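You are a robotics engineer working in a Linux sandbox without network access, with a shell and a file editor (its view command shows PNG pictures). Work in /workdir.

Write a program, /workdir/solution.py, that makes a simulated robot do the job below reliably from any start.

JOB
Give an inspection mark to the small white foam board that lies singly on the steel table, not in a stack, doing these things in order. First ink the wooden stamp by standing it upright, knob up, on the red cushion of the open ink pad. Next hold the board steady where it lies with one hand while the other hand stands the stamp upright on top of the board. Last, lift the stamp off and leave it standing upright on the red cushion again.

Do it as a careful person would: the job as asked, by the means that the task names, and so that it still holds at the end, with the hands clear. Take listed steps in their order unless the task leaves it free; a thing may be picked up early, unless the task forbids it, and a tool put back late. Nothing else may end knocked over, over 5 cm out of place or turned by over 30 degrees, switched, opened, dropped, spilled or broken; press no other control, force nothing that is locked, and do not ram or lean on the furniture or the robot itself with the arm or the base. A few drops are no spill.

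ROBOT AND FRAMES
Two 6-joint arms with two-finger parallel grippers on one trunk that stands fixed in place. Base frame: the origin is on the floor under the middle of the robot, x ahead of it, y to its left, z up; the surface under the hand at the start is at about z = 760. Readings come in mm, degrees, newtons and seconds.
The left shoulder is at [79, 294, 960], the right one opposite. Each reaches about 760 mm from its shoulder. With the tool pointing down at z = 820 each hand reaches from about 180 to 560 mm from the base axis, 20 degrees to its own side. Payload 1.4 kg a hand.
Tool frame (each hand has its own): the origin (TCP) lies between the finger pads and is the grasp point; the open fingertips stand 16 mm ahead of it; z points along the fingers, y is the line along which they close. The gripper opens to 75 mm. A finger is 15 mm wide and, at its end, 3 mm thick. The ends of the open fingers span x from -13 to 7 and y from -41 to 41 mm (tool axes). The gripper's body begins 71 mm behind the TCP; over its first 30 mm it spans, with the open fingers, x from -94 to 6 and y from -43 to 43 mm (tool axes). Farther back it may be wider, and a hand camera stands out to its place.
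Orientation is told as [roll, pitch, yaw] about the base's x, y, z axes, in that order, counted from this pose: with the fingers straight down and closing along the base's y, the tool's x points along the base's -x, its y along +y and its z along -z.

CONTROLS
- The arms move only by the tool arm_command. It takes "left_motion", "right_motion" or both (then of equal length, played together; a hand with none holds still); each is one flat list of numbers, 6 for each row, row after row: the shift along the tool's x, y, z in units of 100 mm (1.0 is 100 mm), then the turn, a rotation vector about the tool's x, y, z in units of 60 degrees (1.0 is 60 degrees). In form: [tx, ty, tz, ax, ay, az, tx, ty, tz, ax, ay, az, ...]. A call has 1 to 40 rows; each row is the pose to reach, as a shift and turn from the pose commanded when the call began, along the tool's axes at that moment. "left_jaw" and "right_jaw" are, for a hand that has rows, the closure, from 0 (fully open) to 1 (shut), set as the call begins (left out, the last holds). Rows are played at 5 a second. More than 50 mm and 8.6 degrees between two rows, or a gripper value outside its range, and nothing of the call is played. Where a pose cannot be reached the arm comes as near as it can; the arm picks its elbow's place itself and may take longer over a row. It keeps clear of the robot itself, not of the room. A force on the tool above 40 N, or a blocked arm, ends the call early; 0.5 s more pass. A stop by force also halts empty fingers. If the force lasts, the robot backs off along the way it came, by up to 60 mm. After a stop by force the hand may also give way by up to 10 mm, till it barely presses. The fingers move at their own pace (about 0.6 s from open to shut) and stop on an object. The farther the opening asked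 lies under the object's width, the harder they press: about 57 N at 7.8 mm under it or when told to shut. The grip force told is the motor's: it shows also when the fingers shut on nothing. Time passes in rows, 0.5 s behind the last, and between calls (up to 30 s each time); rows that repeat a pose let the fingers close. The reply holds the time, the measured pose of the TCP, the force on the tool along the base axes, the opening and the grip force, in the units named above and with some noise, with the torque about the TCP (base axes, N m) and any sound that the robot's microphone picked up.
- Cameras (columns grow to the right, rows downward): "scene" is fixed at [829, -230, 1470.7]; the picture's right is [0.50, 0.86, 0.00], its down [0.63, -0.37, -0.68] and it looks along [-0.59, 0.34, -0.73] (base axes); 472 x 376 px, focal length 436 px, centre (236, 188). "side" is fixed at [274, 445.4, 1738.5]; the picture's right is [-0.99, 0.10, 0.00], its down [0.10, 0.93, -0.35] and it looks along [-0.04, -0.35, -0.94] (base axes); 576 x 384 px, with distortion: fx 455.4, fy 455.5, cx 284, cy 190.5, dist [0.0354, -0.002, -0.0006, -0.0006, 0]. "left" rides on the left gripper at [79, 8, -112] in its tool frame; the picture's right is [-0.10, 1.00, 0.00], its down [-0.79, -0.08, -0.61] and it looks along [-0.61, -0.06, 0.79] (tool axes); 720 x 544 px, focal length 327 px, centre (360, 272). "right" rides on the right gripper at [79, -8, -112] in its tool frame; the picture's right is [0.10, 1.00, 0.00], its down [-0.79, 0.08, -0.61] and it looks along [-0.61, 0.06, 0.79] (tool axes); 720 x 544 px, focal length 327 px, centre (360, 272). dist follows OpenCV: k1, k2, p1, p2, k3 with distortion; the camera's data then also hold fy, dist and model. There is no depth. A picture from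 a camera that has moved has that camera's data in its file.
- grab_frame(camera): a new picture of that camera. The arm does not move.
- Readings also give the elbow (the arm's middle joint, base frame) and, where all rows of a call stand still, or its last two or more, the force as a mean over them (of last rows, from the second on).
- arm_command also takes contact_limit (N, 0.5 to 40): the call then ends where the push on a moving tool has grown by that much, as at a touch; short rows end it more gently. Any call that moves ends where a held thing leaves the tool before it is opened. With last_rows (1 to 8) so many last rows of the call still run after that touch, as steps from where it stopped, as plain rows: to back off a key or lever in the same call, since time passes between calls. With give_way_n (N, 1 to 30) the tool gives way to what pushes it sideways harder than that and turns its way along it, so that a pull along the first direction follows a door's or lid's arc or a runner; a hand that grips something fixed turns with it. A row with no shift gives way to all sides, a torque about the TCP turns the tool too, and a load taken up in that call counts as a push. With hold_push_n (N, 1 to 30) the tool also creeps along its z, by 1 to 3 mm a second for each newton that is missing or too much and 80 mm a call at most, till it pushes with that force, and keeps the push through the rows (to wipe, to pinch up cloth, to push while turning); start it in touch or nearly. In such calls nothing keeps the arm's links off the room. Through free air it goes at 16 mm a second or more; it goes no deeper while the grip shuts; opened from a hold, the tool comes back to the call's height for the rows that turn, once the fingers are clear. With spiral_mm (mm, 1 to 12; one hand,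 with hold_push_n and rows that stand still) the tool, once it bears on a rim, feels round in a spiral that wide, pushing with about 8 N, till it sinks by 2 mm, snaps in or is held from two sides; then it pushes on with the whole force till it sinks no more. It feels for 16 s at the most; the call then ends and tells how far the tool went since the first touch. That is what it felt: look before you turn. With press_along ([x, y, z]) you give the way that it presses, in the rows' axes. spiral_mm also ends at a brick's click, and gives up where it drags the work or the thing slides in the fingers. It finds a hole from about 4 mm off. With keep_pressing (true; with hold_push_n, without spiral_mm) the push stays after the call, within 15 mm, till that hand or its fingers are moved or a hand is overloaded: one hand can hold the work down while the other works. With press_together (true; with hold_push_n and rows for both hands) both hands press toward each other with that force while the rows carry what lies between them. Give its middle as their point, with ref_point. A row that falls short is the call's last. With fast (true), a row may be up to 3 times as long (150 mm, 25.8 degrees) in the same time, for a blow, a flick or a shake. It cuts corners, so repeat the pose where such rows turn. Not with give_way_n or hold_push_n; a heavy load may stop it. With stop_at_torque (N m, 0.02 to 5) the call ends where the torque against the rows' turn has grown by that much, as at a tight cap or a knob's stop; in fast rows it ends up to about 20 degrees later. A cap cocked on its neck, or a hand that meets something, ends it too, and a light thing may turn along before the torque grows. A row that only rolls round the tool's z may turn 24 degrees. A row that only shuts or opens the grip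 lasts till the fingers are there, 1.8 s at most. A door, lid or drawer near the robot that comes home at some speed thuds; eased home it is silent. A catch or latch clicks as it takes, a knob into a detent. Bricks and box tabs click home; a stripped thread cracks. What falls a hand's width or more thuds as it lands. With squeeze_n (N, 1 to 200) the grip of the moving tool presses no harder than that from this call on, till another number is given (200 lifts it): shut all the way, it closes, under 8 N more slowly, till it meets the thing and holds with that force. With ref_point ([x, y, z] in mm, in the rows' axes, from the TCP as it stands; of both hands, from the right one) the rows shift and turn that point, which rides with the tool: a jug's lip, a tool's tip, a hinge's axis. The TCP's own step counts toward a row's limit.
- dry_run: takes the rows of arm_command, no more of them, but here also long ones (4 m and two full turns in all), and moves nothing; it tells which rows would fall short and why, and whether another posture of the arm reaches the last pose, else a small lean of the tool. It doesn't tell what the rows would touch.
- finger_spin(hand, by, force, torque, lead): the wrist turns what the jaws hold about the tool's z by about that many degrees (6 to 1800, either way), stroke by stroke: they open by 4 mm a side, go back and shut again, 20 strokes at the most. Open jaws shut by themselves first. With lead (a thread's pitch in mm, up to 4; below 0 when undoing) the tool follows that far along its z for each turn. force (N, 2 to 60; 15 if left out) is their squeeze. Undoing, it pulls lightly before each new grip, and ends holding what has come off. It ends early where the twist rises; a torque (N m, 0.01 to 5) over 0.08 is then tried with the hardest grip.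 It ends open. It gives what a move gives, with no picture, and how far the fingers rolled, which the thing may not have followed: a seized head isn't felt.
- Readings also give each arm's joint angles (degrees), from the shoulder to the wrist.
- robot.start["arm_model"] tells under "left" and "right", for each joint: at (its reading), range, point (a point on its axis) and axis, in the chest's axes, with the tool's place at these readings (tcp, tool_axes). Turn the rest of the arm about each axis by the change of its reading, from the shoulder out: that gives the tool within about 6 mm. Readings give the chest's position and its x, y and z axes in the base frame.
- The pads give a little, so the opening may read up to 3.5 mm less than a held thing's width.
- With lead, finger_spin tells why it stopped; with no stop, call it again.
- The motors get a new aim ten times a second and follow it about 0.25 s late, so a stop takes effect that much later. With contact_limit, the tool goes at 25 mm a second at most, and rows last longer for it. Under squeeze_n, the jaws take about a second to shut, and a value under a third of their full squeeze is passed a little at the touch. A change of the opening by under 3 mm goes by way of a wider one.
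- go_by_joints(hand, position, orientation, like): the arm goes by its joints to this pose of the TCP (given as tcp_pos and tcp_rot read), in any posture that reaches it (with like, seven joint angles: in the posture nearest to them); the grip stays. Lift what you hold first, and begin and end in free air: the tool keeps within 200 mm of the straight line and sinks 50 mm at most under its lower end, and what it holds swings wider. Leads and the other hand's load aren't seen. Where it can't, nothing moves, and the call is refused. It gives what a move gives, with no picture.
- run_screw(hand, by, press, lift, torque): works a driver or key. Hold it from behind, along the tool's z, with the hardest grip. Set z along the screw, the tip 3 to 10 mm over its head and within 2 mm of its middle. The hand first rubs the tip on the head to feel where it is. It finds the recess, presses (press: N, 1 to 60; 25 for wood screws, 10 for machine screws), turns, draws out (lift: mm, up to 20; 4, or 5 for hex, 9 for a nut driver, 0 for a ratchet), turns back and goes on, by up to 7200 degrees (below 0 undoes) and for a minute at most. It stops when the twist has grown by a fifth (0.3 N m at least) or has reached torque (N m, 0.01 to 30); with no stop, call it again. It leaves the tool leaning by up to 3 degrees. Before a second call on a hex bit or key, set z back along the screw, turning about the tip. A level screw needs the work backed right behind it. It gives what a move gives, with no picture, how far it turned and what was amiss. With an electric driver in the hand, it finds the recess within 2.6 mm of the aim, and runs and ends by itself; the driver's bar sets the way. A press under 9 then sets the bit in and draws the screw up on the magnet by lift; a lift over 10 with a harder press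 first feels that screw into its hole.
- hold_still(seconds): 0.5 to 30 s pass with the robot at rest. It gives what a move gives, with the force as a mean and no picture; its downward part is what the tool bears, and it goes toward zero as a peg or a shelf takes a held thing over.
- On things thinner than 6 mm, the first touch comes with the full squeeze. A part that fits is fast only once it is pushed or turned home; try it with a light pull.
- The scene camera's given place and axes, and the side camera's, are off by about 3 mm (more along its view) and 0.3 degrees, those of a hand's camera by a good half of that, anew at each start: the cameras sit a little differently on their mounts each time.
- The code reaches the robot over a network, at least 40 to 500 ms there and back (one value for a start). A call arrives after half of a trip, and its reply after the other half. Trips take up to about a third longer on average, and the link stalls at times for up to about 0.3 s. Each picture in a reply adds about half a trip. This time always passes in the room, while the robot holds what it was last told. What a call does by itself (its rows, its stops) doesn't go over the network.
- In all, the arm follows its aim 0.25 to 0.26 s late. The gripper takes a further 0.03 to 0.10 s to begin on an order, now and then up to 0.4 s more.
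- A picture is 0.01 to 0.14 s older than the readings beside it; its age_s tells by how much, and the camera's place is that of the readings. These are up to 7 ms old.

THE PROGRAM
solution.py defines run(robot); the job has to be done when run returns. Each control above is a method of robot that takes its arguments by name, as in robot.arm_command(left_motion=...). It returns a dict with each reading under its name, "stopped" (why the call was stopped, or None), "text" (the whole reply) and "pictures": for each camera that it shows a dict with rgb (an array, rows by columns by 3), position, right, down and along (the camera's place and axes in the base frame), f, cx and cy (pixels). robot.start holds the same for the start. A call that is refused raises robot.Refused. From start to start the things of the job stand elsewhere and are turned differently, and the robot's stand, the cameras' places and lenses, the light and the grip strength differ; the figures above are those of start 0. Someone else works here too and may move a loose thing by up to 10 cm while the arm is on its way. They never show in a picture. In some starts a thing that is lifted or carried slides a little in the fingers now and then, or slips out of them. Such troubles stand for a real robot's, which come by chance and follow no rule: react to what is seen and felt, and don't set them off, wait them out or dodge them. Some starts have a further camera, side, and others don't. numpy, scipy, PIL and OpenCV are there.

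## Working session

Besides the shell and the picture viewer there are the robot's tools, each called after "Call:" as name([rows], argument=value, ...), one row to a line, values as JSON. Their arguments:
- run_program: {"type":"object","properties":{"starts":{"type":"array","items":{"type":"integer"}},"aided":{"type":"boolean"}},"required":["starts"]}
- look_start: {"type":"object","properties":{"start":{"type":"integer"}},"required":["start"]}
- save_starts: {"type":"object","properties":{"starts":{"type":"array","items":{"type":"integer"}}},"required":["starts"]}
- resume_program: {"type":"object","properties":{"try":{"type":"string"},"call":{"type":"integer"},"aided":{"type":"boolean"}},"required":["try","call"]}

Start 0 reads:
time: 0.0
left_tcp_pos: [337.6, 202.9, 957.3]
left_tcp_rot: [-0.4, 0.0, -0.1]
left_ft_force: [1.6, 0.2, -0.5]
left_wrist_torque: [0.0, 0.01, 0.0]
left_grip_width: 75.1
left_finger_force: 0.1
left_joint angles: [16.6, 14.0, 0.0, 94.0, 71.9, 89.6, 16.6]
left_elbow: [139.7, 275.8, 1216.8]
right_tcp_pos: [267.2, -56.2, 957.6]
right_tcp_rot: [0.1, -0.2, 0.2]
right_ft_force: [0.1, -0.4, 0.3]
right_wrist_torque: [0.03, 0.02, 0.0]
right_grip_width: 75.0
right_finger_force: 0.1
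right_joint angles: [44.2, 17.0, 0.0, 90.0, 72.7, 90.1, 44.0]
right_elbow: [130.3, -230.1, 1212.8]
chest position: [-0.0, -0.0, 959.8]
chest axes: [[1.0, -0.0002, 0.0], [0.0002, 1.0, 0.0], [0.0, 0.0, 1.0]]
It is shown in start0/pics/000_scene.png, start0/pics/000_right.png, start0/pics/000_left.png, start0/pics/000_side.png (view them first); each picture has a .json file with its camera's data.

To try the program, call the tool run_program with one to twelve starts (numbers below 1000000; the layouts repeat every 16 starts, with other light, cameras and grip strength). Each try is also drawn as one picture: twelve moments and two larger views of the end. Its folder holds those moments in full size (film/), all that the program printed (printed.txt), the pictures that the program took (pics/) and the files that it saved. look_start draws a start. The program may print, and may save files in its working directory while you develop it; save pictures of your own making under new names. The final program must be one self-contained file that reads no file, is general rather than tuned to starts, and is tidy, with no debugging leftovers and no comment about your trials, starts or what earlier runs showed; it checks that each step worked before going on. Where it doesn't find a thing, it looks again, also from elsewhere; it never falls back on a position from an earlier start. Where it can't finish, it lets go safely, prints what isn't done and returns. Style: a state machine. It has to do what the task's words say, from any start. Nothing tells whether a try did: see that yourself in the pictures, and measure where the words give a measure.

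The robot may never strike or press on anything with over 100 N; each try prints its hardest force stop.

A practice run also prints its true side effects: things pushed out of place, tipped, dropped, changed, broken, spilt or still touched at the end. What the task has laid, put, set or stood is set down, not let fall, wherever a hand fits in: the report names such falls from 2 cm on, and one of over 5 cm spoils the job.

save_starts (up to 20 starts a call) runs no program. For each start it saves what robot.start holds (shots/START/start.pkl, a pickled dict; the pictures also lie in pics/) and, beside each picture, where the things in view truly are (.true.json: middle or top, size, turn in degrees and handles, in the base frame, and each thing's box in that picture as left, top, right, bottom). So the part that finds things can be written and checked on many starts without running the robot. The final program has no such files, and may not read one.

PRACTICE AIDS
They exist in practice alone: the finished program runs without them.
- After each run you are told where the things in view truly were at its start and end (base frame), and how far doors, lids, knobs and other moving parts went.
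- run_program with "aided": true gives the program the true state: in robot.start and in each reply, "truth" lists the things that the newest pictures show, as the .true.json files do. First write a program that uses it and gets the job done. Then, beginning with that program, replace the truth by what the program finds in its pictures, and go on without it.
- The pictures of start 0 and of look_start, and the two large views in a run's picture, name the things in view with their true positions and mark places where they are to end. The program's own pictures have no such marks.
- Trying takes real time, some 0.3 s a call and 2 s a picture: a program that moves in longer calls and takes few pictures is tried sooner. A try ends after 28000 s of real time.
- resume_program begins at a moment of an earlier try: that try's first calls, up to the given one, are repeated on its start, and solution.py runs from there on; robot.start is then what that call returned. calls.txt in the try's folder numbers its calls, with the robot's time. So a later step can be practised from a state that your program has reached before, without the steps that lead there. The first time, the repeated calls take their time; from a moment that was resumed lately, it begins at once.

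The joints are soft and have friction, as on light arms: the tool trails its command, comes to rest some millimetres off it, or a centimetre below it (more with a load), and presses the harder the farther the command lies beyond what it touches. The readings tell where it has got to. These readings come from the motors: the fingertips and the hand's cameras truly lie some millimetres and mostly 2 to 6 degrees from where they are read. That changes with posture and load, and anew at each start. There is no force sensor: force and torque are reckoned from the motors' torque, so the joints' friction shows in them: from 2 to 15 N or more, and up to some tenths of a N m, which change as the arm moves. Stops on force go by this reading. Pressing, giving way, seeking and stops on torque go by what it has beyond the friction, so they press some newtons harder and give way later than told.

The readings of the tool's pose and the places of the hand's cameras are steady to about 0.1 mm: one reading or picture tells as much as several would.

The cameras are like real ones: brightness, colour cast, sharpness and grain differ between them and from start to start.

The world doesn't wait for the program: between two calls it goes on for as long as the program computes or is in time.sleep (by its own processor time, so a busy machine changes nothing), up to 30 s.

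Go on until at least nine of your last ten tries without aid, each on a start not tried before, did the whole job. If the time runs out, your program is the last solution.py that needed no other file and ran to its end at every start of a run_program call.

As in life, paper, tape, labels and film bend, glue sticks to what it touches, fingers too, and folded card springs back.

```bash
cd /workdir; ls -laR . | head -50; cat start0/pics/*.json; nproc; free -g; python3 -V; pip list 2>/dev/null
```

```text
.:
total 16
drwxr-xr-x  4 agent agent 4096 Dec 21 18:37 .
drwxr-xr-x 22 root  root  4096 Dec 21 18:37 ..
drwxr-xr-x  2 agent agent 4096 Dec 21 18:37 pics
drwxr-xr-x  3 agent agent 4096 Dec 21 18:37 start0

./pics:
total 8
drwxr-xr-x 2 agent agent 4096 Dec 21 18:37 .
drwxr-xr-x 4 agent agent 4096 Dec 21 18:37 ..

./start0:
total 12
drwxr-xr-x 3 agent agent 4096 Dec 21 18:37 .
drwxr-xr-x 4 agent agent 4096 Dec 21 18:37 ..
drwxr-xr-x 2 agent agent 4096 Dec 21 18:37 pics

./start0/pics:
total 1392
drwxr-xr-x 2 agent agent   4096 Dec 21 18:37 .
drwxr-xr-x 3 agent agent   4096 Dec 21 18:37 ..
-rw-r--r-- 1 agent agent    197 Jan  1  1970 000_left.json
-rw-r--r-- 1 agent agent 442401 Jan  1  1970 000_left.png
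-rw-r--r-- 1 agent agent    194 Jan  1  1970 000_right.json
-rw-r--r-- 1 agent agent 429767 Jan  1  1970 000_right.png
-rw-r--r-- 1 agent agent    195 Jan  1  1970 000_scene.json
-rw-r--r-- 1 agent agent 246987 Jan  1  1970 000_scene.png
-rw-r--r-- 1 agent agent    275 Jan  1  1970 000_side.json
-rw-r--r-- 1 agent agent 273949 Jan  1  1970 000_side.png
{"position": [259.0, 211.7, 1070.0], "right": [0.0987, 0.9951, -0.0077], "down": [0.7876, -0.0735, 0.6117], "along": [0.6082, -0.0664, -0.791], "f": 327.4, "cx": 360.0, "cy": 272.0, "age_s": 0.036}{"position": [188.0, -64.9, 1070.0], "right": [-0.1006, 0.9949, 0.0014], "down": [0.7846, 0.0785, 0.615], "along": [0.6118, 0.063, -0.7885], "f": 327.4, "cx": 360.0, "cy": 272.0, "age_s": 0.018}{"position": [829.0, -230.0, 1470.7], "right": [0.5046, 0.8633, 0.0], "down": [0.6306, -0.3686, -0.683], "along": [-0.5897, 0.3447, -0.7304], "f": 436.5, "cx": 236.0, "cy": 188.0, "age_s": 0.036}{"position": [274.0, 445.4, 1738.5], "right": [-0.9946, 0.1038, 0.0], "down": [0.0971, 0.9303, -0.3538], "along": [-0.0367, -0.3519, -0.9353], "f": 455.4, "cx": 284.0, "cy": 190.5, "fy": 455.5, "dist": [0.0354, -0.002, -0.0006, -0.0006, 0], "model": "radial", "age_s": 0.013}2
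               total        used        free      shared  buff/cache   available
Mem:               3           0           3           0           0           3
Swap:              0           0           0
Python 3.13.15
```

View /workdir/start0/pics/000_scene.png

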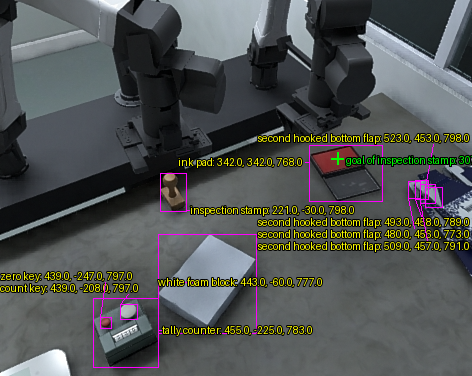

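View /workdir/start0/pics/000_right.png

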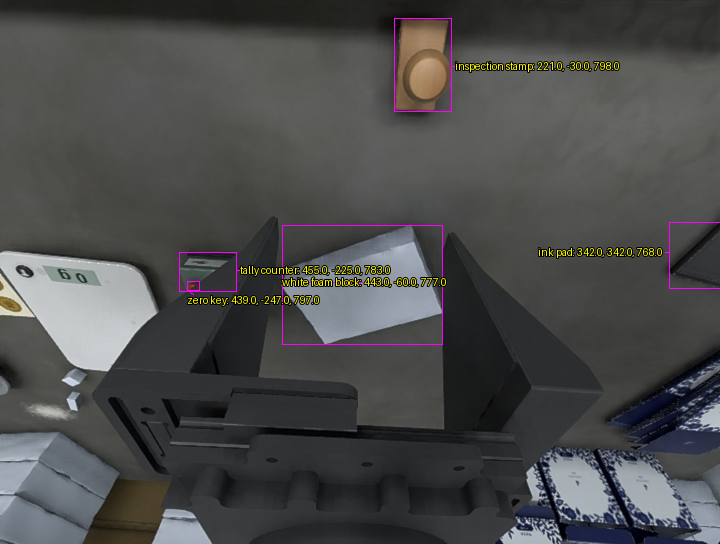

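View /workdir/start0/pics/000_left.png

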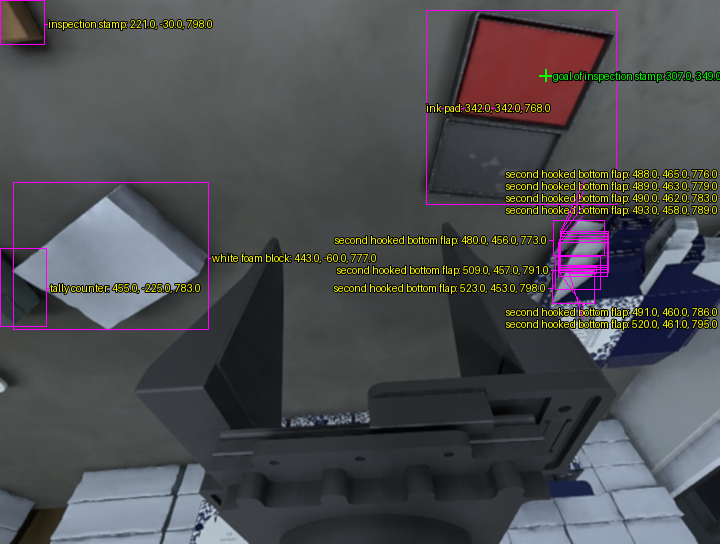

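View /workdir/start0/pics/000_side.png

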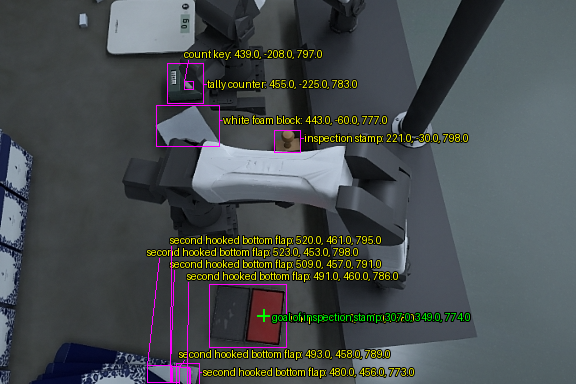

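Call:
save_starts(starts=[0,1,2,3,4,5,6,7,8,9,10,11,12,13,14,15])

```text
shots/0: start.pkl, pics/000_scene.true.json, pics/000_right.true.json, pics/000_left.true.json, pics/000_side.true.json
shots/1: start.pkl, pics/000_scene.true.json, pics/000_right.true.json, pics/000_left.true.json, pics/000_side.true.json
shots/2: start.pkl, pics/000_scene.true.json, pics/000_right.true.json, pics/000_left.true.json, pics/000_side.true.json
shots/3: start.pkl, pics/000_scene.true.json, pics/000_right.true.json, pics/000_left.true.json, pics/000_side.true.json
shots/4: start.pkl, pics/000_scene.true.json, pics/000_right.true.json, pics/000_left.true.json, pics/000_side.true.json
shots/5: start.pkl, pics/000_scene.true.json, pics/000_right.true.json, pics/000_left.true.json, pics/000_side.true.json
shots/6: start.pkl, pics/000_scene.true.json, pics/000_right.true.json, pics/000_left.true.json, pics/000_side.true.json
shots/7: start.pkl, pics/000_scene.true.json, pics/000_right.true.json, pics/000_left.true.json, pics/000_side.true.json
shots/8: start.pkl, pics/000_scene.true.json, pics/000_right.true.json, pics/000_left.true.json, pics/000_side.true.json
shots/9: start.pkl, pics/000_scene.true.json, pics/000_right.true.json, pics/000_left.true.json, pics/000_side.true.json
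shots/10: start.pkl, pics/000_scene.true.json, pics/000_right.true.json, pics/000_left.true.json, pics/000_side.true.json
shots/11: start.pkl, pics/000_scene.true.json, pics/000_right.true.json, pics/000_left.true.json, pics/000_side.true.json
shots/12: start.pkl, pics/000_scene.true.json, pics/000_right.true.json, pics/000_left.true.json, pics/000_side.true.json
shots/13: start.pkl, pics/000_scene.true.json, pics/000_right.true.json, pics/000_left.true.json, pics/000_side.true.json
shots/14: start.pkl, pics/000_scene.true.json, pics/000_right.true.json, pics/000_left.true.json, pics/000_side.true.json
shots/15: start.pkl, pics/000_scene.true.json, pics/000_right.true.json, pics/000_left.true.json, pics/000_side.true.json
```

```bash
cd /workdir; ls -R shots/0; cat shots/0/pics/000_scene.true.json; echo; python3 -c "
import pickle,numpy as np
d=pickle.load(open('shots/0/start.pkl','rb'))
for k,v in d.items():
    if k=='pictures':
        for c,p in v.items():
            print(c,{a:(b.shape if a=='rgb' else b) for a,b in p.items()})
    else: print(k,repr(v))
import cv2,scipy;print(cv2.__version__,scipy.__version__,np.__version__)
"
```

```text
shots/0:
pics
start.pkl

shots/0/pics:
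000_left.json
000_left.png
000_left.true.json
000_right.json
000_right.png
000_right.true.json
000_scene.json
000_scene.png
000_scene.true.json
000_side.json
000_side.png
000_side.true.json
{"time_s": 0.0, "things": [{"name": "inspection stamp", "centre": [221.0, -30.0, 798.0], "size": [58.0, 32.0, 77.0], "yaw": 1.0, "tilt": 0, "foot_top_z": [760.0, 837.0], "box": [160, 173, 186, 211]}, {"name": "ink pad", "top": [307.0, 349.0, 774.0], "size": [96.0, 58.0], "yaw": -102.0}, {"name": "white foam block", "centre": [443.0, -60.0, 777.0], "size": [153.0, 105.0, 34.0], "yaw": 117.0, "tilt": 0, "foot_top_z": [760.0, 794.0], "box": [158, 234, 256, 333]}, {"name": "ink pad", "centre": [342.0, 342.0, 768.0], "size": [110.0, 144.0, 16.0], "yaw": -102.0, "tilt": 0, "foot_top_z": [760.0, 776.0], "box": [309, 145, 382, 201]}, {"name": "count key", "centre": [439.0, -208.0, 797.0], "handles": [[439.0, -208.0, 802.0]], "moves": "slides", "axis": [0.0, 0.0, -1.0], "now": -0.0, "shut_open": [0.0, 5.0], "box": [120, 304, 137, 319]}, {"name": "zero key", "centre": [439.0, -247.0, 797.0], "handles": [[439.0, -247.0, 802.0]], "moves": "slides", "axis": [0.0, 0.0, -1.0], "now": -0.0, "shut_open": [0.0, 5.0], "box": [100, 317, 111, 328]}, {"name": "tally counter", "centre": [455.0, -225.0, 783.0], "size": [84.0, 80.0, 46.0], "yaw": -90.0, "tilt": 0, "foot_top_z": [760.0, 806.0], "box": [93, 298, 158, 367]}, {"name": "second hooked bottom flap", "centre": [493.0, 458.0, 789.0], "handles": [[472.0, 452.0, 790.0]], "moves": "turns", "axis": [0.14, 0.99, 0.0], "pivot": [515.0, 471.0, 787.0], "now": 3.7, "shut_open": [90.0, 0.0], "box": [415, 180, 428, 199]}, {"name": "second hooked bottom flap", "centre": [480.0, 456.0, 773.0], "handles": [[458.0, 453.0, 774.0]], "moves": "turns", "axis": [0.28, 0.96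, 0.0], "pivot": [503.0, 466.0, 773.0], "now": 2.5, "shut_open": [90.0, 0.0], "box": [408, 181, 420, 198]}, {"name": "second hooked bottom flap", "centre": [491.0, 460.0, 786.0], "handles": [[470.0, 453.0, 787.0]], "moves": "turns", "axis": [0.14, 0.99, 0.0], "pivot": [513.0, 472.0, 784.0], "now": 3.5, "shut_open": [90.0, 0.0]}, {"name": "second hooked bottom flap", "centre": [490.0, 462.0, 783.0], "handles": [[469.0, 455.0, 784.0]], "moves": "turns", "axis": [0.14, 0.99, 0.0], "pivot": [512.0, 474.0, 782.0], "now": 2.7, "shut_open": [90.0, 0.0]}, {"name": "second hooked bottom flap", "centre": [509.0, 457.0, 791.0], "handles": [[488.0, 449.0, 792.0]], "moves": "turns", "axis": [0.05, 1.0, 0.0], "pivot": [529.0, 471.0, 790.0], "now": 2.5, "shut_open": [90.0, 0.0], "box": [420, 184, 435, 203]}, {"name": "second hooked bottom flap", "centre": [489.0, 463.0, 779.0], "handles": [[468.0, 457.0, 780.0]], "moves": "turns", "axis": [0.14, 0.99, 0.0], "pivot": [511.0, 476.0, 779.0], "now": 2.5, "shut_open": [90.0, 0.0]}, {"name": "second hooked bottom flap", "centre": [523.0, 453.0, 798.0], "handles": [[503.0, 444.0, 799.0]], "moves": "turns", "axis": [-0.01, 1.0, 0.0], "pivot": [542.0, 469.0, 796.0], "now": 3.6, "shut_open": [90.0, 0.0], "box": [425, 187, 442, 207]}, {"name": "second hooked bottom flap", "centre": [488.0, 465.0, 776.0], "handles": [[467.0, 458.0, 777.0]], "moves": "turns", "axis": [0.14, 0.99, 0.0], "pivot": [510.0, 478.0, 776.0], "now": 2.3, "shut_open": [90.0, 0.0]}, {"name": "second hooked bottom flap", "centre": [520.0, 461.0, 795.0], "handles": [[500.0, 451.0, 796.0]], "moves": "turns", "axis": [-0.03, 1.0, 0.0], "pivot": [539.0, 477.0, 793.0], "now": 3.2, "shut_open": [90.0, 0.0]}]}
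stopped None
text 'time: 0.0\nleft_tcp_pos: [337.6, 202.9, 957.3]\nleft_tcp_rot: [-0.4, 0.0, -0.1]\nleft_ft_force: [1.6, 0.2, -0.5]\nleft_wrist_torque: [0.0, 0.01, 0.0]\nleft_grip_width: 75.1\nleft_finger_force: 0.1\nleft_joint angles: [16.6, 14.0, 0.0, 94.0, 71.9, 89.6, 16.6]\nleft_elbow: [139.7, 275.8, 1216.8]\nright_tcp_pos: [267.2, -56.2, 957.6]\nright_tcp_rot: [0.1, -0.2, 0.2]\nright_ft_force: [0.1, -0.4, 0.3]\nright_wrist_torque: [0.03, 0.02, 0.0]\nright_grip_width: 75.0\nright_finger_force: 0.1\nright_joint angles: [44.2, 17.0, 0.0, 90.0, 72.7, 90.1, 44.0]\nright_elbow: [130.3, -230.1, 1212.8]\nchest position: [-0.0, -0.0, 959.8]\nchest axes: [[1.0, -0.0002, 0.0], [0.0002, 1.0, 0.0], [0.0, 0.0, 1.0]]'
time 0.0
left_tcp_pos [337.6, 202.9, 957.3]
left_tcp_rot [-0.4, 0.0, -0.1]
left_ft_force [1.6, 0.2, -0.5]
left_wrist_torque [0.0, 0.01, 0.0]
left_grip_width 75.1
left_finger_force 0.1
left_joint angles [16.6, 14.0, 0.0, 94.0, 71.9, 89.6, 16.6]
left_elbow [139.7, 275.8, 1216.8]
right_tcp_pos [267.2, -56.2, 957.6]
right_tcp_rot [0.1, -0.2, 0.2]
right_ft_force [0.1, -0.4, 0.3]
right_wrist_torque [0.03, 0.02, 0.0]
right_grip_width 75.0
right_finger_force 0.1
right_joint angles [44.2, 17.0, 0.0, 90.0, 72.7, 90.1, 44.0]
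right_elbow [130.3, -230.1, 1212.8]
chest position [-0.0, -0.0, 959.8]
chest axes [[1.0, -0.0002, 0.0], [0.0002, 1.0, 0.0], [0.0, 0.0, 1.0]]
scene {'position': array([ 829. , -230. , 1470.7]), 'right': array([0.5046, 0.8633, 0.    ]), 'down': array([ 0.6306, -0.3686, -0.683 ]), 'along': array([-0.5897,  0.3447, -0.7304]), 'f': 436.5, 'cx': 236.0, 'cy': 188.0, 'age_s': 0.036, 'rgb': (376, 472, 3)}
right {'position': array([ 188. ,  -64.9, 1070. ]), 'right': array([-0.1006,  0.9949,  0.0014]), 'down': array([0.7846, 0.0785, 0.615 ]), 'along': array([ 0.6118,  0.063 , -0.7885]), 'f': 327.4, 'cx': 360.0, 'cy': 272.0, 'age_s': 0.018, 'rgb': (544, 720, 3)}
left {'position': array([ 259. ,  211.7, 1070. ]), 'right': array([ 0.0987,  0.9951, -0.0077]), 'down': array([ 0.7876, -0.0735,  0.6117]), 'along': array([ 0.6082, -0.0664, -0.791 ]), 'f': 327.4, 'cx': 360.0, 'cy': 272.0, 'age_s': 0.036, 'rgb': (544, 720, 3)}
side {'position': array([ 274. ,  445.4, 1738.5]), 'right': array([-0.9946,  0.1038,  0.    ]), 'down': array([ 0.0971,  0.9303, -0.3538]), 'along': array([-0.0367, -0.3519, -0.9353]), 'f': 455.4, 'cx': 284.0, 'cy': 190.5, 'fy': 455.5, 'dist': array([ 0.0354, -0.002 , -0.0006, -0.0006,  0.    ]), 'model': 'radial', 'age_s': 0.013, 'rgb': (384, 576, 3)}
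arm_model {'left': {'at': [16.6, 14.02, 0.0, 93.97, 71.93, 89.58, 16.56], 'range': [[-148.0, 173.0], [-88.0, 118.0], [0.0, 0.0], [2.0, 175.0], [-88.0, 88.0], [2.0, 178.0], [-118.0, 118.0]], 'point': [[60.0, 300.0, -40.9], [79.2, 294.3, 0.0], [79.2, 294.3, 0.0], [140.4, 276.0, 256.1], [381.5, 204.1, 237.6], [419.5, 192.8, 163.6], [381.6, 203.9, 128.3]], 'axis': [[0.0, 0.0, -1.0], [0.2857, 0.9583, 0.0], [0.0, 0.0, 0.0], [0.2857, 0.9583, 0.0], [0.2857, 0.9583, 0.0], [0.9583, -0.2857, 0.0014], [0.0008, 0.0074, 1.0]], 'slides': [False, False, False, False, False, False, False], 'tcp': [337.5, 202.9, -2.7], 'tool_axes': [[-1.0, 0.0007, 0.0008], [0.0007, 1.0, -0.0074], [-0.0008, -0.0074, -1.0]]}, 'right': {'at': [44.2, 17.04, 0.0, 90.0, 72.73, 90.08, 43.95], 'range': [[-148.0, 173.0], [-88.0, 118.0], [0.0, 0.0], [2.0, 175.0], [-88.0, 88.0], [2.0, 178.0], [-118.0, 118.0]], 'point': [[60.0, -300.0, -40.9], [74.3, -286.0, 0.0], [74.3, -286.0, 0.0], [129.8, -232.1, 252.4], [310.3, -56.5, 237.9], [338.9, -28.8, 164.1], [310.7, -56.3, 128.6]], 'axis': [[0.0, 0.0, 1.0], [-0.6971, 0.7169, 0.0], [0.0, 0.0, 0.0], [-0.6971, 0.7169, 0.0], [-0.6971, 0.7169, 0.0], [-0.7169, -0.6971, -0.004], [0.0038, 0.0018, -1.0]], 'slides': [False, False, False, False, False, False, False], 'tcp': [267.2, -56.2, -2.5], 'tool_axes': [[-1.0, -0.0043, -0.0038], [-0.0043, 1.0, 0.0018], [0.0038, 0.0018, -1.0]]}}
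4.12.0 1.16.1 2.3.5
```

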